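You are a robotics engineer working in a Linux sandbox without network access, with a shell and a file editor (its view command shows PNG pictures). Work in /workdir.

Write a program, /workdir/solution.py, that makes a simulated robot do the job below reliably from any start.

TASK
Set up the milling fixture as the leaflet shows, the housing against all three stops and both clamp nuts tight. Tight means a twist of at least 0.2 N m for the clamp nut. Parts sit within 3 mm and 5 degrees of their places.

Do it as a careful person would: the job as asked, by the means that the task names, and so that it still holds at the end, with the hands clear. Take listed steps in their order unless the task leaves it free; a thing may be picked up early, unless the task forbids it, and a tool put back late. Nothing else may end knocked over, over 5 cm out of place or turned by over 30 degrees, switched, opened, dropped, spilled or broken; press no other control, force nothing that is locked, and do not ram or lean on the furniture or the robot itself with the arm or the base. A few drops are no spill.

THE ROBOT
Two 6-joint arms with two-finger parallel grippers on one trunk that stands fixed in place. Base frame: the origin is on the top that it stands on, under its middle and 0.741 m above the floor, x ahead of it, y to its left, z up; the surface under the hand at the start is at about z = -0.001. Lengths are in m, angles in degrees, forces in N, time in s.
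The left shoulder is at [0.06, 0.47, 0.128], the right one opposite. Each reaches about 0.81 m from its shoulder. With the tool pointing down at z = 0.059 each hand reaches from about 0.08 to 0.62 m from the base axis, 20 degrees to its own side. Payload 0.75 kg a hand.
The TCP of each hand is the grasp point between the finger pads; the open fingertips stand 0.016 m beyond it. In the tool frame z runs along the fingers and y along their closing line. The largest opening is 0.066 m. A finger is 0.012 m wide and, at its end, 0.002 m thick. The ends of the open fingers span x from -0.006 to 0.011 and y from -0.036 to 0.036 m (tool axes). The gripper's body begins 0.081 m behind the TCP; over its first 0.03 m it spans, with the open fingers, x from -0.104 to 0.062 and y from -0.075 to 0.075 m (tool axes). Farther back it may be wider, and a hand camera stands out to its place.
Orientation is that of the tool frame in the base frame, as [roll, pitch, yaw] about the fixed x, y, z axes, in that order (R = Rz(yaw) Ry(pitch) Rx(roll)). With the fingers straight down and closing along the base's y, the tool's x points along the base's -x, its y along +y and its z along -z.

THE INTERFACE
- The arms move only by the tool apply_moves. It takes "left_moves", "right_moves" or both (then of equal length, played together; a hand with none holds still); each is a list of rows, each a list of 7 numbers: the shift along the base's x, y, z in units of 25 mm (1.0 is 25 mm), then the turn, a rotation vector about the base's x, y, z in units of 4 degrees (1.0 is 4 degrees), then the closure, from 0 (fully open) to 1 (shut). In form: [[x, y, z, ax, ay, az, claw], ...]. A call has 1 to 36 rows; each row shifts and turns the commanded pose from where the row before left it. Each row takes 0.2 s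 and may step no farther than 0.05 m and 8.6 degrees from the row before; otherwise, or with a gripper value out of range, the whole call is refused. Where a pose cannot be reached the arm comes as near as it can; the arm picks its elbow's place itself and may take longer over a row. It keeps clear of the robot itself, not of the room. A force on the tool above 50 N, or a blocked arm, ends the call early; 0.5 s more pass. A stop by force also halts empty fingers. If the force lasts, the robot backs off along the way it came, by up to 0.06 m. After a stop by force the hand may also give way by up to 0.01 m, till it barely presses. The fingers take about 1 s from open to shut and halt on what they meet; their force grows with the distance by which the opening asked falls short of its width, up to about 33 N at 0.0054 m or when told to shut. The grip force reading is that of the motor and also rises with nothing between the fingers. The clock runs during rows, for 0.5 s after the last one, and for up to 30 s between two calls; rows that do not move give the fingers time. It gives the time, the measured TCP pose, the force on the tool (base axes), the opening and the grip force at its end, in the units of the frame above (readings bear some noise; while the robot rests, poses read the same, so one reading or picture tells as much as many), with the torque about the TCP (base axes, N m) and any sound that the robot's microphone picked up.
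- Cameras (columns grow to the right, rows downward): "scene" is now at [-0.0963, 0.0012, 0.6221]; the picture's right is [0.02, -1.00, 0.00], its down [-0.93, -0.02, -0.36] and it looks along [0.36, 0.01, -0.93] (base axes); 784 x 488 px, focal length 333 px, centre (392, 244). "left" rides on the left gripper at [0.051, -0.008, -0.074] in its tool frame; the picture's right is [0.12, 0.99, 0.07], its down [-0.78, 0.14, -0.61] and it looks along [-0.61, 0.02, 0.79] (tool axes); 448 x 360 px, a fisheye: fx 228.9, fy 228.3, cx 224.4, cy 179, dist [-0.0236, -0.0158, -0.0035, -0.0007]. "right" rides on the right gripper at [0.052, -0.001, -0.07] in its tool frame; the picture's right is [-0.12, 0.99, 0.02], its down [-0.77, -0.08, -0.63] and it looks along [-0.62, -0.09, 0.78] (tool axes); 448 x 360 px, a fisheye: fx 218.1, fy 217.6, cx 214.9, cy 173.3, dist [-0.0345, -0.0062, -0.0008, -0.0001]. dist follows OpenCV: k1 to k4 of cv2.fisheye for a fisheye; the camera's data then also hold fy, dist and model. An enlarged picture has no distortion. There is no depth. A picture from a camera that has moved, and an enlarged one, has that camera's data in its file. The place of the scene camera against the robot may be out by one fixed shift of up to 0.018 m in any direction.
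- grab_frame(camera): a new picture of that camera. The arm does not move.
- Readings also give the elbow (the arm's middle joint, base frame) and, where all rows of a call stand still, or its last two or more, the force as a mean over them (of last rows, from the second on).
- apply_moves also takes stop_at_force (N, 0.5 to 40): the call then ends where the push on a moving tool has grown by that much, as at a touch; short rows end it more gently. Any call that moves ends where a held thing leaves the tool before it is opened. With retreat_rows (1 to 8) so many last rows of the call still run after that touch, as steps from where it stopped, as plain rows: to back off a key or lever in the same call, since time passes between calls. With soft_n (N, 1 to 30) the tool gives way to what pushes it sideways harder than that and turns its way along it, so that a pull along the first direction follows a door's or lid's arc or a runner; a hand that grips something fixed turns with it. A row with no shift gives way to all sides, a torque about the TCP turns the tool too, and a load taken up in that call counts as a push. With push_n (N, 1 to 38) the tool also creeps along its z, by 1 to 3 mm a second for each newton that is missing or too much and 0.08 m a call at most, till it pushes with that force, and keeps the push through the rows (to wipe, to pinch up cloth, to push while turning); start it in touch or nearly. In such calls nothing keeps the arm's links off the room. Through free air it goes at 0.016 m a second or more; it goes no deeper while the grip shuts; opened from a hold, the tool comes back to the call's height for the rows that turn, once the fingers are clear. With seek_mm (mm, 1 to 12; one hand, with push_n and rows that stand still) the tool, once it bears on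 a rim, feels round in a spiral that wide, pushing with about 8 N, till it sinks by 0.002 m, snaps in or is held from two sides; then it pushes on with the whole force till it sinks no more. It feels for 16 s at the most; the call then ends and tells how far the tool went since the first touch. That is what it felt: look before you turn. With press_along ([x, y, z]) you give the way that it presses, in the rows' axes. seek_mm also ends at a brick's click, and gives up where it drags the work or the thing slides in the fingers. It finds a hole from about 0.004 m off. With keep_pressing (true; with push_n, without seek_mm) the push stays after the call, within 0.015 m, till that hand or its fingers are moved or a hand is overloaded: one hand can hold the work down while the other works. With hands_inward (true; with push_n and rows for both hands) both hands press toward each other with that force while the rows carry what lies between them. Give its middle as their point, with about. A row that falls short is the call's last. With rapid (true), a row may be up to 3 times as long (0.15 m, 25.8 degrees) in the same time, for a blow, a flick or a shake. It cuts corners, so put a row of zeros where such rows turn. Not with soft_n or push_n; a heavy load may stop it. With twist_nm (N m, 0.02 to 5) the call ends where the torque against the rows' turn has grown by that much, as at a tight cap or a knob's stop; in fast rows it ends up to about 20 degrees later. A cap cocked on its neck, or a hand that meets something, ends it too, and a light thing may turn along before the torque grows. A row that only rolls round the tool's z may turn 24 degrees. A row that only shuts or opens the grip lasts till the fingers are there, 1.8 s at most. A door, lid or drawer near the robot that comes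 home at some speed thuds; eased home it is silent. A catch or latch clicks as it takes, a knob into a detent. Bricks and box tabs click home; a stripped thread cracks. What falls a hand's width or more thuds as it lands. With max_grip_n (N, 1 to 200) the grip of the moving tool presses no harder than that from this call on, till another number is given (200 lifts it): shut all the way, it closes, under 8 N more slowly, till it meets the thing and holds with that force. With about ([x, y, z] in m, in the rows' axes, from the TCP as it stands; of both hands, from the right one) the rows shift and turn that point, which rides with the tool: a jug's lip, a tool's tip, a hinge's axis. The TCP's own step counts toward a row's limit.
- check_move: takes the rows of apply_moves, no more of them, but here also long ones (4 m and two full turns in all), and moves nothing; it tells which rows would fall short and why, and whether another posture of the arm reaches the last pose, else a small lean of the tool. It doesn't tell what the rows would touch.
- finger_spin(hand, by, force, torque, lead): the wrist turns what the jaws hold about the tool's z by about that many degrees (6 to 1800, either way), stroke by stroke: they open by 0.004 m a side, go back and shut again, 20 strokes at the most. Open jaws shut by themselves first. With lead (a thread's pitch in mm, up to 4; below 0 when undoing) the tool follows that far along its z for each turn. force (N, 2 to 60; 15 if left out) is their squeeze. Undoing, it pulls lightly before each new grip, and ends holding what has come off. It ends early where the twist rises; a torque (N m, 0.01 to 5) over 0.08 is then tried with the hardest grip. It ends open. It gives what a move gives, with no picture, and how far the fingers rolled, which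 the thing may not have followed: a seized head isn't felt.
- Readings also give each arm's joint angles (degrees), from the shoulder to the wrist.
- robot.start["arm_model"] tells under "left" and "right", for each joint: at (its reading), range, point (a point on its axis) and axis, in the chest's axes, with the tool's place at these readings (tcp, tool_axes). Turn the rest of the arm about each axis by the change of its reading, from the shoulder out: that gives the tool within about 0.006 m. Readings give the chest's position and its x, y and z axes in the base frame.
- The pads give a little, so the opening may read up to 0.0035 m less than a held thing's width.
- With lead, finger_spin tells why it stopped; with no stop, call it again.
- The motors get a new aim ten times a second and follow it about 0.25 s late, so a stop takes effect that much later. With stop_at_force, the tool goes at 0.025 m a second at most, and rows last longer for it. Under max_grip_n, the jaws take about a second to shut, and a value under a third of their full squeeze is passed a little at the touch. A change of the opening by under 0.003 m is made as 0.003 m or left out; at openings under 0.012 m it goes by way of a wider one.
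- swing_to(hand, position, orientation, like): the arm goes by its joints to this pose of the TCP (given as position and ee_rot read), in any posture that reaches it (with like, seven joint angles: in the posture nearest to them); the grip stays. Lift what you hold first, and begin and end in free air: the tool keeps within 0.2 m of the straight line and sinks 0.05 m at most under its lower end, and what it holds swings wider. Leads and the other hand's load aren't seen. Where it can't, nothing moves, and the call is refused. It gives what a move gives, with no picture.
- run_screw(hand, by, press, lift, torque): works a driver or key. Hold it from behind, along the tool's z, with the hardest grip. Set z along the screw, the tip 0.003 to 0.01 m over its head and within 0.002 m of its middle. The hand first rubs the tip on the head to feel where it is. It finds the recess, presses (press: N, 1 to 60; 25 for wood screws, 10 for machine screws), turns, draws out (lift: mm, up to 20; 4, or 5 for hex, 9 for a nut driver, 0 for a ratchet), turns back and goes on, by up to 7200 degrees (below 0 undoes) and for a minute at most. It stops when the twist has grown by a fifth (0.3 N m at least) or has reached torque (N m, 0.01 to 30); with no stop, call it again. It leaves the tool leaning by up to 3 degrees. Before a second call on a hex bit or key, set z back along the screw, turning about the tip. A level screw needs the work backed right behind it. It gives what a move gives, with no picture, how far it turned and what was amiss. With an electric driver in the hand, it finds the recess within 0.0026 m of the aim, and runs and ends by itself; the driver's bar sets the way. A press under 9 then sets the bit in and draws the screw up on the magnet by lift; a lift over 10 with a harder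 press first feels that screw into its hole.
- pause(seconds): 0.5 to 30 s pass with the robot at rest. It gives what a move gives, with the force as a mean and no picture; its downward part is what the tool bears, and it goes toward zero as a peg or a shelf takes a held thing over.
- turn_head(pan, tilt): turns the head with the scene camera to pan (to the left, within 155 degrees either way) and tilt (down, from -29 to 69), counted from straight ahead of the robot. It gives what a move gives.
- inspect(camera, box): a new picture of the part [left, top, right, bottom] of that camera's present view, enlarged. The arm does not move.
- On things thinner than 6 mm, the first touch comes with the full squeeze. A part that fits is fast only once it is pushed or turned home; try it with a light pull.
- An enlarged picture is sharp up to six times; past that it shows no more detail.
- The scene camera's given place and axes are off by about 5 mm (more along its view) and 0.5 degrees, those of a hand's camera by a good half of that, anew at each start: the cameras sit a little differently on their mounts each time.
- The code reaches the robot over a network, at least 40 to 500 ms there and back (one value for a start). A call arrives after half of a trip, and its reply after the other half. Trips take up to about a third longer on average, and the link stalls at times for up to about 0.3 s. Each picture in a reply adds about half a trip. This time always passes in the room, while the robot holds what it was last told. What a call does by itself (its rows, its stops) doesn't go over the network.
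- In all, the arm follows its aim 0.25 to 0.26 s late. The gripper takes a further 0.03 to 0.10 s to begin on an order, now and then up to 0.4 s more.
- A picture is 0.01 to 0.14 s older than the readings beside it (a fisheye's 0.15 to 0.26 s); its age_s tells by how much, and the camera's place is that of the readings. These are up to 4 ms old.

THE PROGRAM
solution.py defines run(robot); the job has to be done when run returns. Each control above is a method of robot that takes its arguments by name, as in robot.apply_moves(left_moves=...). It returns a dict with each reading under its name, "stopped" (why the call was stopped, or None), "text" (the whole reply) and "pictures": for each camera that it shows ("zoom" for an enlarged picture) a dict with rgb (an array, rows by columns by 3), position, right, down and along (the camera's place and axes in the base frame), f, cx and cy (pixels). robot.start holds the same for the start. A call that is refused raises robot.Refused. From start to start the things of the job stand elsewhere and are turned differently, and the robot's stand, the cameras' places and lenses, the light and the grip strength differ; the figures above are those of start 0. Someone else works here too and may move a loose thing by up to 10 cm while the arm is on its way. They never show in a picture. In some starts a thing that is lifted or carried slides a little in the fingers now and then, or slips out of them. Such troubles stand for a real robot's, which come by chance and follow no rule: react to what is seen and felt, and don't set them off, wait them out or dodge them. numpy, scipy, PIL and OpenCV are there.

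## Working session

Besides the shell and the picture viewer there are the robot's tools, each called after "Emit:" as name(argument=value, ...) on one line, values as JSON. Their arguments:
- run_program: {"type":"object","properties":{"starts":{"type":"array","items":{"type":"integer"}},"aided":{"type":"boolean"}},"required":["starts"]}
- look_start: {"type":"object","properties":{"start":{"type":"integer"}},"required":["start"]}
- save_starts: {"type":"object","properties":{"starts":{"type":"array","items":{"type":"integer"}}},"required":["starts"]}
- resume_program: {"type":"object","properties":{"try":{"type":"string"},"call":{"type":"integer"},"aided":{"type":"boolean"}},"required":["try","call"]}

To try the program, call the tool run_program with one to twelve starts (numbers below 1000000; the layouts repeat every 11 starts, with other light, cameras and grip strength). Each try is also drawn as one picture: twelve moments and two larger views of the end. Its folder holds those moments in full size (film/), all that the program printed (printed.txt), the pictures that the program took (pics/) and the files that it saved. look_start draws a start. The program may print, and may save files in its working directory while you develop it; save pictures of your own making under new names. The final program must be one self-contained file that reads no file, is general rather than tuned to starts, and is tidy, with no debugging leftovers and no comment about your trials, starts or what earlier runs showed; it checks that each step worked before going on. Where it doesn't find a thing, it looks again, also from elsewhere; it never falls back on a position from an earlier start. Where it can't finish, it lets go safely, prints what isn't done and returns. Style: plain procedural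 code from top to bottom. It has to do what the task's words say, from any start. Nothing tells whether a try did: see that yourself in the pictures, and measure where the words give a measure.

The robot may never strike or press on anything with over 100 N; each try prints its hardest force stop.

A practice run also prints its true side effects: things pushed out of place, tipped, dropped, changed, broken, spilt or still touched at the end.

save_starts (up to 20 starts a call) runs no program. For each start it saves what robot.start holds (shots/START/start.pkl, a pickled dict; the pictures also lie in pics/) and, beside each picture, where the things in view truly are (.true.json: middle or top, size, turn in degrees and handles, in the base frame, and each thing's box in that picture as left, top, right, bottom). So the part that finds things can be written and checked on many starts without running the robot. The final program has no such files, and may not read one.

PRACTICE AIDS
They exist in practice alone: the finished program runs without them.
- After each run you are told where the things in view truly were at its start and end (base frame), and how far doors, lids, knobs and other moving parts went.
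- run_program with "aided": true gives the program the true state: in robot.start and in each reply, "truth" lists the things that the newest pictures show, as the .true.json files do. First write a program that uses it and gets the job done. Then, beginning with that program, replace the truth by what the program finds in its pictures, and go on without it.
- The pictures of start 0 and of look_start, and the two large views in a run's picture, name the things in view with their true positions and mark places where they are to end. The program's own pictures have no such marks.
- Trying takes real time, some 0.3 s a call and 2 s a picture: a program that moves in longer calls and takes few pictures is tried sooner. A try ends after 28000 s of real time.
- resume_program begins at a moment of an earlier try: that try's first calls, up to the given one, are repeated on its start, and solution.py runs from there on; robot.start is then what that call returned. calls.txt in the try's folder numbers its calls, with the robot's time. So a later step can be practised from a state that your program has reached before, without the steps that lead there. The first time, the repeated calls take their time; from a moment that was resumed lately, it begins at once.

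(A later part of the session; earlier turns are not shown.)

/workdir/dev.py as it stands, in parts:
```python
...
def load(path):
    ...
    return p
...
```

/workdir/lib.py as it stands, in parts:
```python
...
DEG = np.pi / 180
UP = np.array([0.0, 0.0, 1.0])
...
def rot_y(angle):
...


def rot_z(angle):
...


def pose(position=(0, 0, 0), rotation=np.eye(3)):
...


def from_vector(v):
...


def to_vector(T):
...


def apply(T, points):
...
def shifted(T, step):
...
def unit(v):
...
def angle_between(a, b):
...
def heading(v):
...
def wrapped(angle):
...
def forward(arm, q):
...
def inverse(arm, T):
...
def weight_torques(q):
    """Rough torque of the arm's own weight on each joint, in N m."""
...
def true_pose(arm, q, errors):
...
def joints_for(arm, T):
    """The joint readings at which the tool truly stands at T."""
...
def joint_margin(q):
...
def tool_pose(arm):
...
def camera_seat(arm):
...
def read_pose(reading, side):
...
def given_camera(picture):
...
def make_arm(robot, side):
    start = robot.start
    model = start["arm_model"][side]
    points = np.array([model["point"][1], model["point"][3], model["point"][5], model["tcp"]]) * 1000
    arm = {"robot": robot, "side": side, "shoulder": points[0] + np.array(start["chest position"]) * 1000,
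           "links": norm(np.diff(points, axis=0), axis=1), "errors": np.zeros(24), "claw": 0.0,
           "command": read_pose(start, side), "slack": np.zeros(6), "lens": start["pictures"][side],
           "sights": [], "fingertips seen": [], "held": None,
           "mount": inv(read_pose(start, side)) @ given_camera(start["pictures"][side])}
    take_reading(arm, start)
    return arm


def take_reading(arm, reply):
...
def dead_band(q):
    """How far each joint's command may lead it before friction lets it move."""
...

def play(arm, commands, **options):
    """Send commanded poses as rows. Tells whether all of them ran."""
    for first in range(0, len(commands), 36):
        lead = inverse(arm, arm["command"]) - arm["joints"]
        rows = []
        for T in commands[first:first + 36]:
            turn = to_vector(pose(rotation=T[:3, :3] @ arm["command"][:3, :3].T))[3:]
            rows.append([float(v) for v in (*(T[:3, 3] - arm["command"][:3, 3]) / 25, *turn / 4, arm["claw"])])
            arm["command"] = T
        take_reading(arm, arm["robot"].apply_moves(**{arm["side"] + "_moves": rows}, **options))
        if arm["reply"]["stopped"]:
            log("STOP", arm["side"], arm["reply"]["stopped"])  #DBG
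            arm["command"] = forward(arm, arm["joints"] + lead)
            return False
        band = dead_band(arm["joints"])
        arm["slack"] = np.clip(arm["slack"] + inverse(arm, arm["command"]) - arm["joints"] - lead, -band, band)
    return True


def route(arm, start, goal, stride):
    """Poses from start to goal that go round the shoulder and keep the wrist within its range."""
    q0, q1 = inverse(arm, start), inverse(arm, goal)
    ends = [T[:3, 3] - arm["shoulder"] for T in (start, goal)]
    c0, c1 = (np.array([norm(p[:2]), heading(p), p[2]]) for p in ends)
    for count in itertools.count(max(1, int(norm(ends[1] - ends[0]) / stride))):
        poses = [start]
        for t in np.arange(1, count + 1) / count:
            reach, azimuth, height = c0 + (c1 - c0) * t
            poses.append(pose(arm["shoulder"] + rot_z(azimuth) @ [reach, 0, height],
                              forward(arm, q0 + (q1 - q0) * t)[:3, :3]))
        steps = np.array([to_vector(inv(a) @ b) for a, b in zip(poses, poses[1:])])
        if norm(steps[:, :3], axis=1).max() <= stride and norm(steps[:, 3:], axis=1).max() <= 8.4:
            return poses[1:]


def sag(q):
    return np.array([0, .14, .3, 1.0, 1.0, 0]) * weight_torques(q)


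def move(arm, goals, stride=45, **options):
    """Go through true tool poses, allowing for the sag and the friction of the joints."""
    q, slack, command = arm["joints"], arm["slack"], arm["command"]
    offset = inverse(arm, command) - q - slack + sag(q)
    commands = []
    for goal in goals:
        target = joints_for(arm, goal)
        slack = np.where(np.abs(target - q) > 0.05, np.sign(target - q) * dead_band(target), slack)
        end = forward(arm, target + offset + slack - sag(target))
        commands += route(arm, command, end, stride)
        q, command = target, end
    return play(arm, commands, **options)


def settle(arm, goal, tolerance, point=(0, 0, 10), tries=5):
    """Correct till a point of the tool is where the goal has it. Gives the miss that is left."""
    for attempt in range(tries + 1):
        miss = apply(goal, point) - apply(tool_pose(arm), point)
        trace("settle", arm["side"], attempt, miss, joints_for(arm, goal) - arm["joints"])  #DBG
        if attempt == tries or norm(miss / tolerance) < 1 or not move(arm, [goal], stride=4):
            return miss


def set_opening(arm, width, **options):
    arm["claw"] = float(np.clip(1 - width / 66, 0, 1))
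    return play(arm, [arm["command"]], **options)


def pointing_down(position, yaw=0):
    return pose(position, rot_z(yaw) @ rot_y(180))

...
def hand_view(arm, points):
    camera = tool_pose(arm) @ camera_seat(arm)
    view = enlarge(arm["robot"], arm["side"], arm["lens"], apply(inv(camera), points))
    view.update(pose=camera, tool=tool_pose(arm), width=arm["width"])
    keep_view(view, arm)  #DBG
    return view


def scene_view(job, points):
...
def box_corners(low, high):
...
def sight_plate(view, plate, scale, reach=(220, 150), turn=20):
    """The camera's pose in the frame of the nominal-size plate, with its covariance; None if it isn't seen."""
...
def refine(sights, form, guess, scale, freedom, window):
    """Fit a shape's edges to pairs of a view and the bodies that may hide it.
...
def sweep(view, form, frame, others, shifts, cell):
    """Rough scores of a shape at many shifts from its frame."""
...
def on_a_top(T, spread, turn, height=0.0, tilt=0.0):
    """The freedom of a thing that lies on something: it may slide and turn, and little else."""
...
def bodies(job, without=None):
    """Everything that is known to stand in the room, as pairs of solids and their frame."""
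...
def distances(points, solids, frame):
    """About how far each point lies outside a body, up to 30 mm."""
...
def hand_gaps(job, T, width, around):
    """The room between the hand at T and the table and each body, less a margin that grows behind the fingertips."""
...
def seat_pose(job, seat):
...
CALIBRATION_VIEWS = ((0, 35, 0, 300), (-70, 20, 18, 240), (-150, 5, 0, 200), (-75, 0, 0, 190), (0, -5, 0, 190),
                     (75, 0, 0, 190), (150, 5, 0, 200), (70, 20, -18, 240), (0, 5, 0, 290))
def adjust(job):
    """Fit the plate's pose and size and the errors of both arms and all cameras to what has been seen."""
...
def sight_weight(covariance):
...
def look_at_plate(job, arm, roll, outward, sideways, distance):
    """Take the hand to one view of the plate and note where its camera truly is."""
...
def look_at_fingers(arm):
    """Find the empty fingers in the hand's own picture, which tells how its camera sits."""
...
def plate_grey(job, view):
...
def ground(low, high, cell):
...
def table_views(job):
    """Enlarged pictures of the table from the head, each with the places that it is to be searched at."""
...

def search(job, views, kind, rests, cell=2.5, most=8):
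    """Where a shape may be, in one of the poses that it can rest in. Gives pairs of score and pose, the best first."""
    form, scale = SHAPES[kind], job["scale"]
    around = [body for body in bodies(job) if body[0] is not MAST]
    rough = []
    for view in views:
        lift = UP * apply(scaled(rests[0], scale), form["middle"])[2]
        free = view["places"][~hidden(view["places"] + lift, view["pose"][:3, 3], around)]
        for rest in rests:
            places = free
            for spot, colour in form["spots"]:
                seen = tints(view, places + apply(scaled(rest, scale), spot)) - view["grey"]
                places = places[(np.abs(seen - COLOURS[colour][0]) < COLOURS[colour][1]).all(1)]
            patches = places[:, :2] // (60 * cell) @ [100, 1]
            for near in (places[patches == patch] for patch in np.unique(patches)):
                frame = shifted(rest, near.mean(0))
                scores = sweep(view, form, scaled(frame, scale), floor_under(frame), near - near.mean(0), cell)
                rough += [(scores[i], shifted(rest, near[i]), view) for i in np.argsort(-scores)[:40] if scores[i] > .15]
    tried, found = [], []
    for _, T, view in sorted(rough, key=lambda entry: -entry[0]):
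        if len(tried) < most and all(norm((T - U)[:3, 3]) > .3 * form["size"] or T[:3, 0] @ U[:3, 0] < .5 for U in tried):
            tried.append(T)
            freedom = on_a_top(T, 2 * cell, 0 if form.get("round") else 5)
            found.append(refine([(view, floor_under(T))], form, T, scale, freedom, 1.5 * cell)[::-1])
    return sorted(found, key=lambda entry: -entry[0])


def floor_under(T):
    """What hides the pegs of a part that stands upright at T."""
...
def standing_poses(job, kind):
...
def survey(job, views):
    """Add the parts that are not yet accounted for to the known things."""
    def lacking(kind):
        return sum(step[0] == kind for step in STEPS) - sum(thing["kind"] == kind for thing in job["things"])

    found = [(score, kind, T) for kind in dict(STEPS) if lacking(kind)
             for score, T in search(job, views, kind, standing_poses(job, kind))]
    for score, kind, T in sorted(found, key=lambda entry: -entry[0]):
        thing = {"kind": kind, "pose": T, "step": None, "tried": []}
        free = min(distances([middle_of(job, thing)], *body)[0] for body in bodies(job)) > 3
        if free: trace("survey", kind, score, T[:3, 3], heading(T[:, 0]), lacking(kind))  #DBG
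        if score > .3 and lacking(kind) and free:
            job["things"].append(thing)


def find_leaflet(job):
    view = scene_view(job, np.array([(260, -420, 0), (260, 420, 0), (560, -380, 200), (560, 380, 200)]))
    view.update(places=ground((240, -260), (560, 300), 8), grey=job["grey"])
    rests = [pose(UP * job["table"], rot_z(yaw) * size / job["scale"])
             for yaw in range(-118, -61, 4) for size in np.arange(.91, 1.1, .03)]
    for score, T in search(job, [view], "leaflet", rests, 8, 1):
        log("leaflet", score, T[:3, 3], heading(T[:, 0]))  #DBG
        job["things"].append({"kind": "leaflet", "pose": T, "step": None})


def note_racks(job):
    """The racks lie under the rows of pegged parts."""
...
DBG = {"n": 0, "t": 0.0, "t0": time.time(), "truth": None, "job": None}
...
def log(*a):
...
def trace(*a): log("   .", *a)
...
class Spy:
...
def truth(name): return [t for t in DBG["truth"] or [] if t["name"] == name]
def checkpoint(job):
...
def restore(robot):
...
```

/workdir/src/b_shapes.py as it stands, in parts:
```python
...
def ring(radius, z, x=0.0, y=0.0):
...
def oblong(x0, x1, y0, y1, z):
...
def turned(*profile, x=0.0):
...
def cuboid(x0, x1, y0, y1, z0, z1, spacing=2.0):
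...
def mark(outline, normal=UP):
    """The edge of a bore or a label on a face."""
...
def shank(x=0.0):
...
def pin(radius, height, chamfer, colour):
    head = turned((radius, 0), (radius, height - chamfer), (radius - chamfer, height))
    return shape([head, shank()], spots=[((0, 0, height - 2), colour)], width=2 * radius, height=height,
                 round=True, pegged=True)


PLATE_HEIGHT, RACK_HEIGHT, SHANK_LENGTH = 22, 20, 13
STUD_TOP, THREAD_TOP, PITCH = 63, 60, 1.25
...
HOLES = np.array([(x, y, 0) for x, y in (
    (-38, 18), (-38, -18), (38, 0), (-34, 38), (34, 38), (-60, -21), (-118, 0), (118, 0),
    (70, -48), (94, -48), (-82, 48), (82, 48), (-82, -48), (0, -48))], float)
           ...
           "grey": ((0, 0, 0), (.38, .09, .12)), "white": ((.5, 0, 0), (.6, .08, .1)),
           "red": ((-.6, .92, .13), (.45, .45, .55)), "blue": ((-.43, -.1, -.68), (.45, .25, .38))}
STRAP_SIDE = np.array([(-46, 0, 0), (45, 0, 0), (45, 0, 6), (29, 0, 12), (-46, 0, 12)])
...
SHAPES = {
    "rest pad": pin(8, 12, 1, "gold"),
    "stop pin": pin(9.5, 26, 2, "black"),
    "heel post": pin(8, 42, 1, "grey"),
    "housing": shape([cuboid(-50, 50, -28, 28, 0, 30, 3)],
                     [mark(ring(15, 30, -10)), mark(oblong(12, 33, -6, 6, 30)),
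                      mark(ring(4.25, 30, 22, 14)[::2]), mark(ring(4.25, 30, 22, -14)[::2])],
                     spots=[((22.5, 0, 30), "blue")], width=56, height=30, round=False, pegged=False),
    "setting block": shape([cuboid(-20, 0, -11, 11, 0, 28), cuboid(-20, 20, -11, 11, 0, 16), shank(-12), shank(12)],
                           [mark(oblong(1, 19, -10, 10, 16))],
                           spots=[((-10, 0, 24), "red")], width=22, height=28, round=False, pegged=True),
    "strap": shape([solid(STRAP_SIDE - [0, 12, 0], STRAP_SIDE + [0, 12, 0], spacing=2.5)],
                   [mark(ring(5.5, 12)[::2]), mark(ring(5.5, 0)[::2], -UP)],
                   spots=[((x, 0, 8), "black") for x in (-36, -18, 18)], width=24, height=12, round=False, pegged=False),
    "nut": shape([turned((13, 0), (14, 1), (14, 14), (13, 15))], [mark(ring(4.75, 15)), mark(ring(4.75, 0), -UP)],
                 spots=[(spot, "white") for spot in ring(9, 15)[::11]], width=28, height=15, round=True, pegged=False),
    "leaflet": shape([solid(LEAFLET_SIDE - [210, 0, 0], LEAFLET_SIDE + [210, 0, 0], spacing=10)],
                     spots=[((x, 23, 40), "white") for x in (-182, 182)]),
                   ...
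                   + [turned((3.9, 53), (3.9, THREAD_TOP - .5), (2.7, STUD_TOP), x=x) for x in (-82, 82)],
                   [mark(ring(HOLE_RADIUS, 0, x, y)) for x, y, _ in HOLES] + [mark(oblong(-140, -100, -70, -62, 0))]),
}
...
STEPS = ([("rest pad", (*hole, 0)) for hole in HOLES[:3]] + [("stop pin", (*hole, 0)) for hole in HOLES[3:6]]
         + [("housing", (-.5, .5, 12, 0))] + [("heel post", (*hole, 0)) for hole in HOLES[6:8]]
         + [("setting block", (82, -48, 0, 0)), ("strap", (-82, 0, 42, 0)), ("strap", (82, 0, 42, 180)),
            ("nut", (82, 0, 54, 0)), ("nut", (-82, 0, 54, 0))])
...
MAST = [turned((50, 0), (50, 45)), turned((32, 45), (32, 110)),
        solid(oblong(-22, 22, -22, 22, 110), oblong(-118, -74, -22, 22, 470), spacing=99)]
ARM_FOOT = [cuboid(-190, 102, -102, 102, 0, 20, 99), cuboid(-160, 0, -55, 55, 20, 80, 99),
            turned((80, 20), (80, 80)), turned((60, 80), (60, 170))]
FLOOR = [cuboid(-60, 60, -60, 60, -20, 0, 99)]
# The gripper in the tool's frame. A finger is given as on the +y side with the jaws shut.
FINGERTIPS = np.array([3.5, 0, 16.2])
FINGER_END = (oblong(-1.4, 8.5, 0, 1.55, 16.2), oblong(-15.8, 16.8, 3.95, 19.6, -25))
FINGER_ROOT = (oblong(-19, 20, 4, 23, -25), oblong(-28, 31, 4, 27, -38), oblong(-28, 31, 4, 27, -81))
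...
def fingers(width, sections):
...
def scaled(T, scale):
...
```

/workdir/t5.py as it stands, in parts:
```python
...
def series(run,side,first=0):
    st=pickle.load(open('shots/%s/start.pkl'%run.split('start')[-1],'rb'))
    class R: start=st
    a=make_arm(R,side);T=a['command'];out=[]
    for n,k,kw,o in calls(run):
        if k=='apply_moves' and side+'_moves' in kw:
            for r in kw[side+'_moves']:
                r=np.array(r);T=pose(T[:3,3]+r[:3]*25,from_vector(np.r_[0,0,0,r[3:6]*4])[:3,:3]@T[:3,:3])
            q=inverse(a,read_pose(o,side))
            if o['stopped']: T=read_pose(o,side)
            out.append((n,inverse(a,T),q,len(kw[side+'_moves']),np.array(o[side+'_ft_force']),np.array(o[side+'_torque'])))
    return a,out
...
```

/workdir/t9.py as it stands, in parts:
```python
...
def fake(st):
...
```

View /workdir/v/a.png

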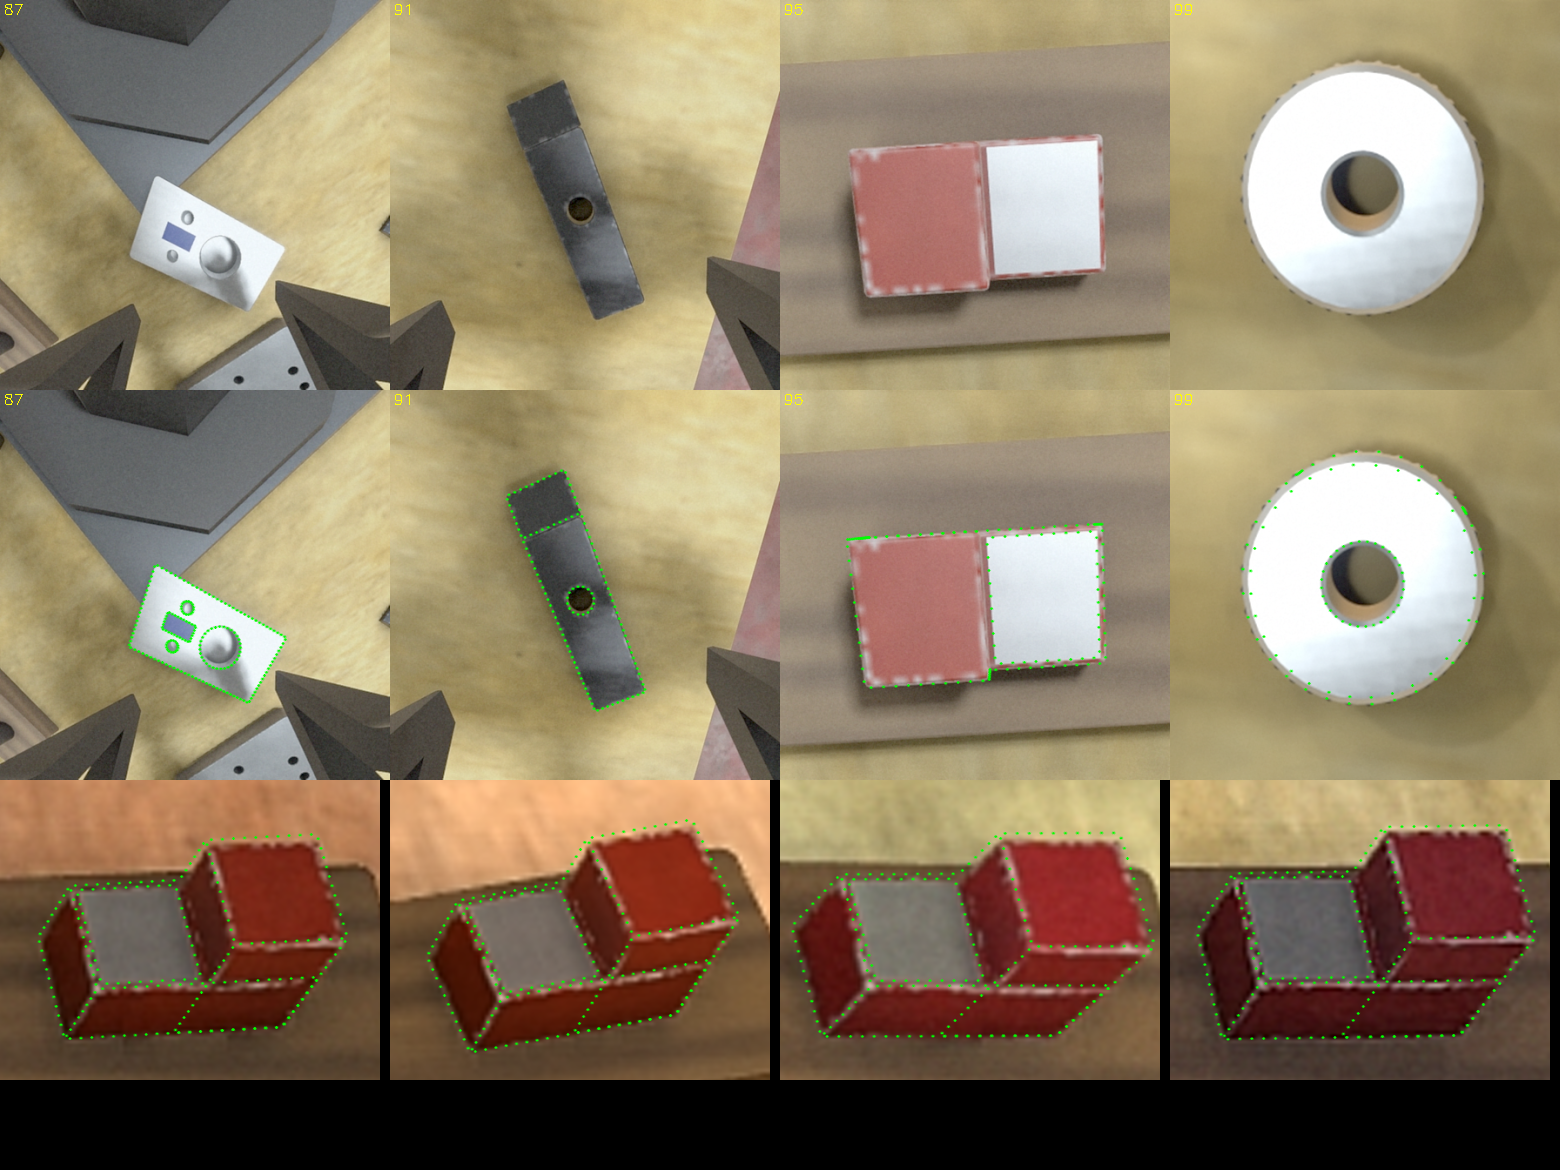

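```bash
cd /workdir && python3 - <<'EOF'
s=open('src/b_shapes.py').read()
s=s.replace("cuboid(-20, 0, -11, 11, 0, 28), cuboid(-20, 20, -11, 11, 0, 16), shank(-12), shank(12)],","cuboid(-19.8, -.2, -10.8, 10.8, 15.9, 27.8), cuboid(-19.8, 19.8, -10.8, 10.8, 0, 15.9),\n                            shank(-12), shank(12)],")
s=s.replace("                 round=True, pegged=True)","                 round=True, pegged=True, grip=(0, max(2.7, height - 18)))")
s=s.replace("width=56, height=30, round=False, pegged=False)","width=56, height=30, round=False, pegged=False, grip=(0, 12))")
s=s.replace("width=22, height=28, round=False, pegged=True)","width=22, height=28, round=False, pegged=True, grip=(-2, 6))")
s=s.replace("width=24, height=12, round=False, pegged=False)","width=24, height=12,\n                   round=False, pegged=False, grip=(0, 2.7))")
s=s.replace("width=28, height=15, round=True, pegged=False)","width=28, height=15,\n                 round=True, pegged=False, grip=(0, 3.5))")
s=s.replace("[mark(oblong(-140, -100, -70, -62, 0))]),","[mark(oblong(-140, -100, -70, -62, 0))],\n                   spots=[((-120, -66, 0), \"red\")]),")
s=s.replace("cuboid(-190, 102, -102, 102, 0, 20, 99), cuboid(-160, 0, -55, 55, 20, 80, 99),","cuboid(-215, 102, -102, 102, -10, 8, 99), cuboid(-170, 0, -55, 55, 8, 80, 99),").replace("turned((80, 20), (80, 80))","turned((80, 8), (80, 80))")
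s=s.replace('"red": ((-.6, .92, .13), (.45, .45, .55))','"red": ((-.45, .92, .13), (.6, .5, .55))')
open('src/b_shapes.py','w').write(s)

s=open('src/c_arm.py').read()
s=s.replace('"slack": np.zeros(6)','"offset": np.zeros(6)')
a=s.index('def play(');b=s.index('def route(')
s=s[:a]+'''def sag(q):
    return np.array([0, .14, .3, 1.0, 1.0, 0]) * weight_torques(q) - [0, .8, .8, 0, 0, 0]


def strain(arm):
    """How far each joint's command leads it against friction and whatever the hand touches."""
    return inverse(arm, arm["command"]) - arm["joints"] + sag(arm["joints"]) - arm["offset"]


def play(arm, commands, touching=False, **options):
    """Send commanded poses as rows. Tells whether all of them ran."""
    for first in range(0, len(commands), 36):
        rows = []
        for T in commands[first:first + 36]:
            turn = to_vector(pose(rotation=T[:3, :3] @ arm["command"][:3, :3].T))[3:]
            rows.append([float(v) for v in (*(T[:3, 3] - arm["command"][:3, 3]) / 25, *turn / 4, arm["claw"])])
            arm["command"] = T
        reply = arm["robot"].apply_moves(**{arm["side"] + "_moves": rows}, **options)
        take_reading(arm, reply)
        if "heard" in reply["text"]: log("HEARD", reply["text"].split("heard")[1][:60])  #DBG
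        if reply["stopped"] or "out of reach" in reply["text"]:
            log("STOP", arm["side"], reply["stopped"] or reply["text"].split("out of reach")[1][:150], arm["force"])  #DBG
            arm["command"] = read_pose(reply, arm["side"])
            return False
    if not touching:
        band = dead_band(arm["joints"])
        arm["offset"] += strain(arm) - np.clip(strain(arm), -band, band)
        if np.abs(arm["offset"]).max() > 3:
            log("RESYNC", arm["offset"])  #DBG
            arm["command"], arm["offset"] = forward(arm, inverse(arm, arm["command"]) - arm["offset"]), np.zeros(6)
    return True


'''+s[b:]
a=s.index('def sag(q):\n    return np.array([0, .14, .3, 1.0, 1.0, 0]) * weight_torques(q)\n')
s=s[:a]+'''def move(arm, goals, stride=45, rest=0, **options):
    """Go through true tool poses, allowing for the sag and the friction of the joints, then rest for some rows."""
    q, command = arm["joints"], arm["command"]
    slack = np.clip(strain(arm), -dead_band(q), dead_band(q))
    commands = []
    for goal in goals:
        target = joints_for(arm, goal)
        slack = np.where(np.abs(target - q) > 0.05, np.sign(target - q) * dead_band(target), slack)
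        end = forward(arm, target + arm["offset"] + slack - sag(target))
        commands += route(arm, command, end, stride)
        q, command = target, end
    return play(arm, commands + [command] * rest, **options)


def settle(arm, goal, tolerance, point=FINGERTIPS, tries=9):
    """Correct till a point of the tool is where the goal has it, within a tolerance sideways and one in height."""
    for attempt in range(tries + 1):
        miss = apply(goal, point) - apply(tool_pose(arm), point)
        aside, high = norm(miss[:2]) / tolerance[0], abs(miss[2]) / tolerance[1]
        if max(aside, high) < 1 + attempt / tries * .6:
            trace("settled", attempt, miss)  #DBG
            return True
        step = np.clip(.8 * miss * [1, 1, high > .6], -8, 8)
        if attempt == tries or arm["force"][2] > 12 and step[2] <= 0 or not move(arm, [shifted(tool_pose(arm), step)]):
            log("not settled", attempt, miss, arm["force"])  #DBG
            return False


def dipped(arm, T, depth):
    """The pose lowered by the shoulder alone, so that the other joints stay where friction holds them."""
    q = joints_for(arm, T)
    q[1] += depth / norm((T[:3, 3] - arm["shoulder"])[:2]) / DEG
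    return true_pose(arm, q, arm["errors"])


def set_opening(arm, width):
    arm["claw"] = float(np.clip(1 - width / WIDEST, 0, 1))
    return play(arm, [arm["command"]], touching=True)


def pointing_down(position, yaw=0):
    return pose(position, rot_z(yaw) @ rot_y(180))


def parking_pose(arm):
    """High on the arm's own side, out of the scene camera's way."""
    return pointing_down([270, 0.85 * arm["shoulder"][1], 270])
'''
open('src/c_arm.py','w').write(s)
s=open('src/b_shapes.py').read()
s=s.replace("FINGERTIPS = np","WIDEST = 66\nFINGERTIPS = np")
open('src/b_shapes.py','w').write(s)

s=open('src/d_cam.py').read()
s=s.replace('''    view.update(pose=camera, tool=tool_pose(arm), width=arm["width"])
''','''    arm["joints"] = inverse(arm, given_camera(view) @ inv(arm["mount"]))
    view["pose"] = tool_pose(arm) @ camera_seat(arm)
    view.update(tool=tool_pose(arm), width=arm["width"], read=read_pose(arm["reply"], arm["side"]))  #DBG
''')
open('src/d_cam.py','w').write(s)

s=open('src/h_survey.py').read()
s=s.replace('def search(job, views, kind, rests, cell=2.5, most=8):','def search(job, views, kind, rests, around, cell=2.5, most=8):')
s=s.replace('    around = [body for body in bodies(job) if body[0] is not MAST]\n','')
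s=s.replace('    found = [(score, kind, T) for','    around = [body for body in bodies(job) if body[0] is not MAST]\n    found = [(score, kind, T) for').replace('standing_poses(job, kind))]','standing_poses(job, kind), around)]').replace('rests, 8, 1)','rests, [], 8, 1)')
s=s.replace('"step": None, "tried": []}','"seat": None, "done": False}').replace('"pose": T, "step": None})','"pose": T, "seat": None, "done": True})')
open('src/h_survey.py','w').write(s)
EOF
cat > src/i_plan.py <<'EOF'
# ---------------------------------------------------------------- choosing grips and ways

def lifted_off(job, arm, T, pull):
    """Poses that lead from T up over everything on the table, and by the given distance toward the shoulder."""
    rise = max(0, job["table"] + (150 if arm["held"] else 125) - apply(T, FINGERTIPS)[2])
    straight = rise
    while straight > 0 and joint_margin(joints_for(arm, shifted(T, UP * straight))) < 0:
        straight -= 10
    inward = (arm["shoulder"] - T[:3, 3]) * [1, 1, 0]
    return [shifted(T, UP * max(straight, 0)), shifted(T, UP * rise + unit(inward) * min(pull, norm(inward) - 230))]


def travel(job, arm, goal):
    """Take the hand to a pose by the plainest way that keeps clear of everything."""
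    here, around = tool_pose(arm), bodies(job)
    width = max(arm["width"], WIDEST * (1 - arm["claw"]))

    def room(T):
        return min(hand_gaps(job, T, width, around).min(), 10 * joint_margin(joints_for(arm, T)) + 60)

    enough, best = min(14, room(here) - 1, room(goal) - 1), (-np.inf, None)
    for pulls in sorted(itertools.product((0, 50, 120, 200), repeat=2), key=sum):
        way = [here, *lifted_off(job, arm, here, pulls[0]), *lifted_off(job, arm, goal, pulls[1])[::-1], goal]
        way = [b for a, b in zip([pose()] + way, way) if np.abs(a - b).max() > .01]
        least = min((room(T) for a, b in zip(way, way[1:]) for T in route(arm, a, b, 30)), default=enough)
        best = max(best, (least, way), key=lambda entry: entry[0])
        if least >= enough:
            break
    if pulls != (0, 0): trace("travel", pulls, best[0], enough)  #DBG
    return move(arm, best[1][1:-1], 40) and move(arm, [goal], 20, rest=2)


def park(job, arm):
    if norm((tool_pose(arm) - parking_pose(arm))[:3, 3]) > 40:
        travel(job, arm, parking_pose(arm))


def grip_pose(job, kind, lean):
    """The tool in a part's frame, closing along its y and leaning about that line."""
    along, foot = np.array(SHAPES[kind]["grip"]) * job["scale"]
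    height = foot + 5 * np.cos(lean * DEG) + 5 * abs(np.sin(lean * DEG))
    pads = FINGERTIPS * [kind != "nut", 1, 1] - 5 * UP
    return pose((along, 0, height), rot_y(180 + lean)) @ pose(-pads)


def opening(job, kind, spare):
    return min(WIDEST, SHAPES[kind]["width"] * job["scale"] + spare)


def awkwardness(job, arm, T, width, around):
    """What speaks against working at a tool pose: a stretched or folded arm, and things close to the hand."""
    q, above = joints_for(arm, T), joints_for(arm, shifted(T, UP * 45))
    if min(joint_margin(q), joint_margin(above)) < 0:
        return np.inf
    gaps = hand_gaps(job, T, width, around)
    if gaps.min() < 0:
        return np.inf
    failures = sum(norm(to_vector(inv(T) @ U)) < 25 for U in job["failed"])
    return ((np.maximum(0, 12 - gaps) ** 2).sum() / 25 + (max(0, 55 - q[2]) / 15) ** 2 + (max(0, q[2] - 140) / 6) ** 2
            + (q[5] / 150) ** 4 + (q[3] / 40) ** 2 + 6 * failures)


def holds(job, arm, thing, T, leans):
    """For each grip, the least awkward way to hold a part that is at T: its cost, the part's pose and the grip."""
    form, around, best = SHAPES[thing["kind"]], bodies(job, thing), {}
    around = [body for body in around if body[0] is MAST or norm((body[1] - T)[:2, 3]) < 400]
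    for lean, spin in itertools.product(leans, range(0, 360, 15 if form["round"] else 180)):
        grip, held = grip_pose(job, thing["kind"], lean), T
        if form["round"]:
            held = T @ pose(rotation=rot_z(spin))
        elif spin:
            grip = grip @ pose(2 * FINGERTIPS * [1, 0, 0], rot_z(180))
        cost = awkwardness(job, arm, held @ grip, opening(job, thing["kind"], 12), around) + (lean / 22) ** 2
        key = (lean, 0 if form["round"] else spin)
        if cost < best.get(key, [np.inf])[0]:
            best[key] = cost, held, grip
    return best


def best_carry(arms, starts, ends):
    """The cheapest pair of holds, of those that each arm has at the start and at the end, with the same grip."""
    carries = [{"cost": first[key][0] + last[key][0], "arm": arm, "from": first[key][1], "to": last[key][1],
                "grip": first[key][2]} for arm, first, last in zip(arms, starts, ends) for key in first if key in last]
    return min(carries, key=lambda carry: carry["cost"], default={"cost": np.inf})


def stopovers(job, thing):
    """Seats at which a part can be left for another grip or the other hand."""
    form = SHAPES[thing["kind"]]
    if form["pegged"]:
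        seats = [(*hole, 0) for hole in HOLES[10:]] if form["round"] else []
        return [seat for seat in seats if all(other["seat"] != seat for other in job["things"])]
    spots = ground((60, -160), (380, 161), 20) + UP * (job["table"] + 5)
    rim = (spots[:, None] + np.r_[ring(form["size"] / 2 + 10, 0)[::2], [[0, 0, 0]]]).reshape(-1, 3)
    room = np.min([distances(rim, *body) for body in bodies(job)], axis=0).reshape(len(spots), -1).min(1)
    spots = spots[np.argsort(np.abs(spots[:, 1]) / 8 + np.abs(spots[:, 0] - 150) / 20 - room)[:12:3]]
    return [(x, y, -PLATE_HEIGHT, 0) for x, y, _ in apply(inv(job["plate"]), spots) / job["scale"]]


def plan_carry(job, thing, seat):
    """The next carry that takes a part toward its seat, straight or by a stopover; None if there is none."""
    def all_holds(T, leans=(0, -12, 12, -24, 24, -36, 36)):
        return [holds(job, arm, thing, T, leans) for arm in job["arms"]]

    starts = all_holds(thing["pose"])
    ends = all_holds(seat_pose(job, seat), [0]) if thing["kind"] == "nut" else all_holds(seat_pose(job, seat))
    best = dict(best_carry(job["arms"], starts, ends), seat=seat)
    for stop in stopovers(job, thing) if best["cost"] > 30 else []:
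        between = all_holds(seat_pose(job, stop))
        first = best_carry(job["arms"], starts, between)
        cost = first["cost"] + best_carry(job["arms"], between, ends)["cost"]
        if cost < best["cost"]:
            best = dict(first, seat=stop, cost=cost)
    if best["cost"] < np.inf: log("plan", thing["kind"], thing["pose"][:3, 3], "->", np.array(best["seat"]), best["arm"]["side"], "cost", best["cost"], "lean", angle_between(best["grip"][:3, 2], -UP), joints_for(best["arm"], best["from"] @ best["grip"]).round(), joints_for(best["arm"], best["to"] @ best["grip"]).round())  #DBG
    return best if best["cost"] < np.inf else None
EOF
cat > src/j_look.py <<'EOF'
# ---------------------------------------------------------------- close looks from the hand

def own_fingers(arm):
    return fingers(arm["width"], [FINGER_END, FINGER_ROOT]), tool_pose(arm)


def view_of(job, arm, kind, T, margin):
    corners = SHAPES[kind]["corners"] * job["scale"]
    return hand_view(arm, apply(T, box_corners(corners.min(0) - margin, corners.max(0) + margin)))


def look_at(job, arm, thing, reach):
    """Find a part that rests within reach of where it is believed to be, and note its pose. Tells whether it is there."""
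    form, scale, T = SHAPES[thing["kind"]], job["scale"], thing["pose"]
    view = view_of(job, arm, thing["kind"], T, reach * .7)
    others = [own_fingers(arm), *floor_under(T), *bodies(job, thing)]
    shifts = ground((-reach, -reach), (reach + .1, reach + .1), 1)
    rough = []
    for turn in [0] if form["round"] else (-8, -4, 0, 4, 8):
        U = pose(T[:3, 3], rot_z(turn) @ T[:3, :3])
        scores = sweep(view, form, scaled(U, scale), others, shifts, 1)
        rough.append((scores.max(), shifted(U, shifts[scores.argmax()])))
    U = max(rough, key=lambda entry: entry[0])[1]
    U, score = refine([(view, others)], form, U, scale, on_a_top(U, 2, 0 if form["round"] else 3, .4), 1.5)
    log("look", thing["kind"], score, (U - T)[:3, 3], wrapped(heading(U[:, 0]) - heading(T[:, 0])), versus(job, thing["kind"], U))  #DBG
    if score > .35:
        thing["pose"] = U
    return score > .35


def grip_freedom(grip, shifts, turns):
    """The freedom of a part in the fingers, from its spread along and about the tool's axes."""
    axes, pads = grip[:3, :3], apply(grip, FINGERTIPS - 5 * UP)
    return np.block([[axes, np.cross(pads, axes.T).T * DEG], [0 * axes, axes]]) * np.r_[shifts, turns]


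def look_at_held(job, arm):
    """See how the part sits in the fingers, as it may have slid. Tells whether it is still there."""
    kind, scale, tool = arm["held"]["kind"], job["scale"], tool_pose(arm)
    form = SHAPES[kind]
    view = view_of(job, arm, kind, tool @ inv(arm["grip"]), 5)
    tool, others = tool_pose(arm), [own_fingers(arm)]
    twist = 0 if form["round"] else 1
    firm = grip_freedom(arm["grip"], (.4, .3, .15), (.3, .5, twist))
    T, score = refine([(view, others)], form, tool @ inv(arm["grip"]), scale, firm, 1.2)
    shifts = ground((-8, -5), (8.1, 14), 1)[:, [0, 2, 1]] @ tool[:3, :3].T
    rough = []
    for turn in range(-24, 25, 4):
        U = tool @ pose(FINGERTIPS - 5 * UP, rot_y(turn)) @ pose(5 * UP - FINGERTIPS) @ inv(arm["grip"])
        scores = sweep(view, form, scaled(U, scale), others, shifts, 1)
        rough.append((scores.max(), shifted(U, shifts[scores.argmax()])))
    U = max(rough, key=lambda entry: entry[0])[1]
    U, slid = refine([(view, others)], form, U, scale, grip_freedom(inv(U) @ tool, (2, .4, 2), (1, 4, twist)), 1.5)
    log("held", score, to_vector(inv(tool) @ T @ arm["grip"]), "loose", slid, to_vector(inv(tool) @ U @ arm["grip"]), versus(job, kind, T), "SLID" * int(slid > score + .07))  #DBG
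    if max(score, slid) > .3:
        arm["grip"] = inv(U if slid > score + .07 else T) @ tool
    return max(score, slid) > .3


def set_plate(job, plate):
    for thing in job["things"]:
        if thing["seat"]:
            thing["pose"] = plate @ inv(job["plate"]) @ thing["pose"]
    job["plate"] = plate


def look_at_seat(job, arm, seat):
    """Measure the plate anew from close to a seat. Tells whether it is about where it was."""
    others = [own_fingers(arm)] + [body for body in bodies(job) if body[0] is not SHAPES["plate"]["solids"]]
    if arm["held"]:
        others.append((SHAPES[arm["held"]["kind"]]["solids"], scaled(tool_pose(arm) @ inv(arm["grip"]), job["scale"])))
    view = hand_view(arm, apply(job["plate"], ring(95, 0, *seat[:2]) * job["scale"]))
    plate, score = refine([(view, others)], SHAPES["plate"], job["plate"], job["scale"], on_a_top(job["plate"], 2, .5, .5), 3)
    log("plate", score, (plate - job["plate"])[:3, 3], heading(plate[:, 0]) - heading(job["plate"][:, 0]), "z", plate[2, 3] - job["table"] - 22 * job["scale"])  #DBG
    if score > .35:
        set_plate(job, plate)
    return score > .35
EOF
cat > src/k_handle.py <<'EOF'
# ---------------------------------------------------------------- taking and seating a part

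def holding(job, arm, kind):
    return -5 < arm["width"] - SHAPES[kind]["width"] * job["scale"] < 2


def back_off(arm, height):
    move(arm, [shifted(tool_pose(arm), UP * 14)], 5, touching=True)
    return move(arm, [shifted(tool_pose(arm), UP * (height - 14))], 15, rest=2)


def pick_up(job, thing, carry):
    """Look at a part from above, grip it and lift it clear. Tells whether the hand then holds it."""
    arm, kind = carry["arm"], thing["kind"]
    form = SHAPES[kind]
    thing["pose"] = carry["from"]
    grasp = thing["pose"] @ carry["grip"]
    depth = apply(thing["pose"], form["corners"] * job["scale"])[:, 2].max() - apply(grasp, FINGERTIPS)[2]
    arm["claw"] = 1 - opening(job, kind, 14) / WIDEST
    if not (travel(job, arm, shifted(grasp, UP * (depth + 30))) and look_at(job, arm, thing, 12)):
        return False
    grasp = thing["pose"] @ carry["grip"]
    job["failed"].append(grasp)
    if not (move(arm, [shifted(grasp, UP * (depth + 8))], 10, rest=2) and look_at(job, arm, thing, 4)):
        return False
    grasp = thing["pose"] @ carry["grip"]
    if (settle(arm, shifted(grasp, UP * (depth + 6)), (1.2, 4))
            and move(arm, [shifted(grasp, UP * 2.5)], 5, stop_at_force=18) and settle(arm, grasp, (.8, .9))):
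        set_opening(arm, 0)
        log("gripped", arm["width"] - form["width"] * job["scale"], to_vector(inv(grasp) @ tool_pose(arm)), arm["force"])  #DBG
    if arm["claw"] < 1 or not holding(job, arm, kind):
        set_opening(arm, opening(job, kind, 14))
        back_off(arm, depth + 25)
        return False
    job["failed"].pop()
    slip = to_vector(inv(grasp) @ tool_pose(arm))
    arm["held"], arm["grip"], thing["seat"] = thing, carry["grip"] @ from_vector(slip * [1, 0, 1, 0, 1, 0]), None
    back_off(arm, 30)
    return holding(job, arm, kind)


def lead_in(job, kind, seat):
    """How high over its seat a part meets the hole or the stud that guides it."""
    if seat[2] < 0 or kind == "housing":
        return 0
    return job["scale"] * (SHANK_LENGTH if SHAPES[kind]["pegged"] else STUD_TOP - seat[2])


def held_height(arm, goal):
    return (tool_pose(arm) @ inv(arm["grip"]) - goal)[2, 3]


def feel_down(arm, goal, height):
    """Lower the held part till it touches or has sunk to a height over its goal."""
    aim = dipped(arm, tool_pose(arm), 4)
    for _ in range(8):
        aim = dipped(arm, aim, 3)
        moved = move(arm, [aim], 4, touching=True)
        trace("feel", (tool_pose(arm) @ inv(arm["grip"]) - goal)[:3, 3], (tool_pose(arm) - aim)[2, 3], arm["force"])  #DBG
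        if not moved or held_height(arm, goal) < height or (tool_pose(arm) - aim)[2, 3] + arm["force"][2] / 2 > 7:
            return


def push_home(arm, goal):
    """Press a part that has entered straight down to its seat."""
    for beyond in (1.5, 4, 7):
        aim = shifted(tool_pose(arm), -UP * (held_height(arm, goal) + beyond))
        aim[:2, 3] = (aim + goal @ arm["grip"])[:2, 3] / 2
        move(arm, [aim], 4, touching=True, stop_at_force=22)
        trace("home", (tool_pose(arm) @ inv(arm["grip"]) - goal)[:3, 3], arm["force"])  #DBG
        if held_height(arm, goal) < .8:
            return


def bring_down(job, carry):
    """Take the held part over its seat and lower it there, still in the fingers. Tells whether it went in."""
    arm, seat = carry["arm"], carry["seat"]
    kind = arm["held"]["kind"]
    entry = lead_in(job, kind, seat)
    spin = inv(seat_pose(job, seat)) @ carry["to"] @ pose((2.5, -2.5, 0) if kind == "housing" else (0, 0, 0))
    goal = seat_pose(job, seat) @ spin
    if not travel(job, arm, shifted(goal @ arm["grip"], UP * (entry + 30))):
        return False
    for attempt in range(7):
        if not (holding(job, arm, kind) and look_at_held(job, arm) and (seat[2] < 0 or look_at_seat(job, arm, seat))):
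            return False
        goal = seat_pose(job, seat) @ spin
        if attempt == 0:
            move(arm, [shifted(goal @ arm["grip"], UP * (22 if kind == "housing" else entry + 10))], 8, rest=2)
            continue
        aside = rot_z(144 * attempt)[:, 0] * (attempt > 1)
        over = dipped(arm, shifted(goal @ arm["grip"], UP * (entry - .5) + aside), -3.5)
        end = apply(inv(arm["grip"]), -UP * entry * SHAPES[kind]["pegged"])
        if kind == "housing":
            settle(arm, shifted(goal @ arm["grip"], UP * 19), (1, 3), end)
            move(arm, [shifted(over, UP * 2)], 5, stop_at_force=18)
        settle(arm, over, (.45 if entry else 1, 1.3), end)
        feel_down(arm, goal, entry - 3 if entry and kind != "nut" else -4)
        if kind == "nut" and entry:
            if held_height(arm, goal) < entry - 1.5:
                return True
        else:
            if entry and held_height(arm, goal) < entry - 2:
                push_home(arm, goal)
            if held_height(arm, goal) < max(3, entry / 2):
                return True
        log("MISSED", attempt, held_height(arm, goal))  #DBG
        move(arm, [shifted(tool_pose(arm), UP * (entry + 8 - held_height(arm, goal)))], 5, rest=2)
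    return False


def let_go(job, arm):
    """Take the strain off the hand, open it and draw it up."""
    thing = arm["held"]
    T = tool_pose(arm) @ inv(arm["grip"])
    depth = apply(T, SHAPES[thing["kind"]]["corners"] * job["scale"])[:, 2].max() - apply(tool_pose(arm), FINGERTIPS)[2]
    move(arm, [tool_pose(arm)], touching=True)
    set_opening(arm, opening(job, thing["kind"], 11))
    trace("let go", (tool_pose(arm) @ inv(arm["grip"]) - T)[:3, 3])  #DBG
    arm["held"], thing["pose"] = None, pose(T[:3, 3], rot_z(heading(T[:, 0])))
    back_off(arm, depth + 12)
EOF
cat >> src/dbg.py <<'EOF'
TRUE_NAMES = {"housing": "bearing housing", "strap": "strap clamp", "nut": "clamp nut"}
def versus(job, kind, T):
    p = apply(T, SHAPES[kind]["middle"] * job["scale"]); c = truth(TRUE_NAMES.get(kind, kind))
    if not c: return ""
    t = min(c, key=lambda t: norm(np.array(t["centre"]) * 1000 - p))
    return "TRUE%s tilt %s/%.1f" % ((np.array(t["centre"]) * 1000 - p).round(1), t["tilt"], angle_between(T[:3, 2], UP))
EOF
cat > src/z_main.py <<'EOF'
# ---------------------------------------------------------------- the job

def get_ready(robot):
    """Find the plate, measure the robot against it and find the parts. Gives the job's state, or None."""
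    arms = [make_arm(robot, side) for side in ("left", "right")]
    for arm in arms:
        move(arm, [shifted(tool_pose(arm), UP * 20), parking_pose(arm)], rest=2)
        look_at_fingers(arm)
    robot.turn_head(pan=0, tilt=66)
    lens = robot.grab_frame(camera="scene")["pictures"]["scene"]
    job = {"robot": robot, "arms": arms, "lens": lens, "camera": given_camera(lens), "things": [], "racks": [], "failed": []}
    DBG["job"] = job  #DBG
    view = scene_view(job, box_corners((20, -290, 14), (380, 290, 14)))
    seen = sight_plate(view, pose((200, 0, 14), rot_z(-90)), 1, (290, 180), 180)
    job["first plate"], job["sight"] = view["pose"] @ inv(seen[0]), (seen[0], sight_weight(seen[1]))
    adjust(job)
    job["grey"] = plate_grey(job, dict(view, pose=job["camera"]))
    find_leaflet(job)
    for arm in arms:
        for i, sight in enumerate(CALIBRATION_VIEWS):
            look_at_plate(job, arm, *sight)
            if i in (0, len(CALIBRATION_VIEWS) - 1):
                adjust(job)
        park(job, arm)
    job["things"] = []
    find_leaflet(job)
    survey(job, table_views(job))
    note_racks(job)
    return job


def fit_part(job, kind, seat):
    for attempt in range(4):
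        loose = [thing for thing in job["things"] if thing["kind"] == kind and not thing["done"]]
        left = [s for k, s in STEPS if k == kind and not any(thing["seat"] == s for thing in job["things"])]
        rank = sorted(left).index(seat)
        thing = sorted(loose, key=lambda thing: -thing["pose"][1, 3])[min(rank, len(loose) - 1)]
        carry = plan_carry(job, thing, seat)
        if not carry:
            return False
        arm = carry["arm"]
        for other in job["arms"]:
            if other is not arm:
                park(job, other)
        if not pick_up(job, thing, carry):
            if arm["held"]:
                return False
            continue
        if not bring_down(job, carry):
            return False
        if kind == "nut" and carry["seat"] == seat:
            checkpoint(job)
            return False
        let_go(job, arm)
        thing["pose"][2, 3] = seat_pose(job, carry["seat"])[2, 3]
        if not look_at(job, arm, thing, 4):
            return False
        log("placed", kind, (inv(seat_pose(job, carry["seat"])) @ thing["pose"])[:3, 3])
        thing["seat"], thing["done"] = carry["seat"] if carry["seat"][2] >= 0 else None, carry["seat"] == seat
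        if thing["done"]:
            return True
    return False


def run(robot):
    robot = Spy(robot)  #DBG
    job = restore(robot) or get_ready(robot)
    for kind, seat in STEPS:
        if any(thing["seat"] == seat for thing in job["things"]):
            continue
        checkpoint(job)  #DBG
        if not fit_part(job, kind, seat):
            print("not done:", kind)
            break
    log("END real", time.time() - DBG["t0"])  #DBG
EOF
python3 build.py && cat > t12.py <<'EOF'
from t9 import *
import lib,sys
L=[]
lib.log=lambda *a:L.append(a);lib.trace=lambda *a:L.append(a)
for st in map(int,sys.argv[1:]):
    job,V,T,tr=fake(st);job['racks']=[];job['failed']=[]
    class R: start=pickle.load(open('shots/%s/start.pkl'%st,'rb'))
    job['arms']=[make_arm(R,h) for h in('left','right')]
    job['grey']=plate_grey(job,V[0]);lib.scene_view=lambda j,p:V[7];find_leaflet(job)
    job['things']+=[dict(kind=k,pose=P,seat=None,done=False) for k,P in T];note_racks(job);out=[];t0=time.time()
    for kind,seat in STEPS:
        loose=[t for t in job['things'] if t['kind']==kind and not t['done']]
        left=[s for k,s in STEPS if k==kind and not any(t['seat']==s for t in job['things'])]
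        th=sorted(loose,key=lambda t:-t['pose'][1,3])[sorted(left).index(seat)];o=kind[:4]+':'
        for i in range(3):
            c=plan_carry(job,th,seat)
            if not c: o+='NONE';break
            o+='%s%.0f/%.0f'%(c['arm']['side'][0].upper(),angle_between(c['grip'][:3,2],-UP),c['cost']);th['pose']=c['to']
            if c['seat']==seat: break
        th.update(seat=seat,done=True,pose=seat_pose(job,seat));out.append(o)
    print(st,'%.0fs'%(time.time()-t0),*out)
EOF
export OMP_NUM_THREADS=1 OPENBLAS_NUM_THREADS=1; (python3 t12.py 0 1 2 3 4 5 & python3 t12.py 6 7 8 9 10; wait)
```

```text
6 10s rest:L0/12 rest:L0/9 rest:L12/9 stop:L0/2 stop:L12/3 stop:L12/4 hous:R0/0 heel:R12/1 heel:R0/0 sett:R0/9 stra:R0/4 stra:R0/4 nut:L12/10R0/4 nut:L0/4
7 7s rest:L0/9 rest:L0/12 rest:L24/15 stop:L0/3 stop:R0/2 stop:L12/5 hous:R0/0 heel:L0/0 heel:R0/0 sett:NONE stra:R0/4 stra:NONE nut:R0/6 nut:L0/4
8 10s rest:L0/12 rest:L0/9 rest:L0/9 stop:L0/2 stop:L0/2 stop:L12/4 hous:R0/0 heel:R24/3 heel:R0/0 sett:R0/9 stra:R12/5 stra:R12/5 nut:L12/10R0/4 nut:L0/4
9 11s rest:L0/9 rest:L0/9 rest:R0/8 stop:L0/2 stop:L0/2 stop:L24/5 hous:R0/0 heel:L0/0 heel:R0/0 sett:NONE stra:R0/5 stra:R0/5 nut:L12/11R0/4 nut:L0/4
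10 10s rest:L0/12 rest:L0/8 rest:L0/8 stop:L0/2 stop:L0/2 stop:L12/4 hous:R0/0 heel:R24/3 heel:R0/0 sett:R0/9 stra:R12/5 stra:R0/4 nut:L12/10R0/4 nut:L0/4
0 11s rest:L0/8 rest:L0/9 rest:L0/8 stop:L0/2 stop:L0/2 stop:L12/4 hous:R0/0 heel:R24/3 heel:R0/0 sett:NONE stra:R12/5 stra:R0/5 nut:L12/12R0/4 nut:L0/4
1 8s rest:L0/12 rest:L0/10 rest:L0/8 stop:L0/2 stop:L0/2 stop:L12/4 hous:R0/0 heel:R24/5 heel:R0/0 sett:R0/10 stra:R24/7 stra:R0/5 nut:L0/4 nut:L0/5
2 9s rest:L0/9 rest:L0/12 rest:L0/12 stop:L0/2 stop:R0/2 stop:L12/4 hous:R0/0 heel:L0/0 heel:R0/0 sett:NONE stra:R12/5 stra:R0/5 nut:L0/6 nut:L0/4
3 11s rest:L0/12 rest:L0/8 rest:L0/12 stop:L0/2 stop:L0/3 stop:L12/4 hous:R0/0 heel:R12/1 heel:R0/0 sett:NONE stra:R0/4 stra:R0/5 nut:L12/11R0/4 nut:L0/4
4 8s rest:L0/12 rest:L0/9 rest:L0/8 stop:R0/3 stop:R0/2 stop:L12/4 hous:R0/0 heel:L0/0 heel:L12/1 sett:NONE stra:R12/5 stra:R0/5 nut:L0/5 nut:L0/4
5 10s rest:L0/12 rest:L0/8 rest:L12/9 stop:L0/2 stop:R0/2 stop:L12/5 hous:R0/0 heel:L0/0 heel:R0/0 sett:NONE stra:R12/4 stra:R0/5 nut:L12/11R0/5 nut:L0/4
```

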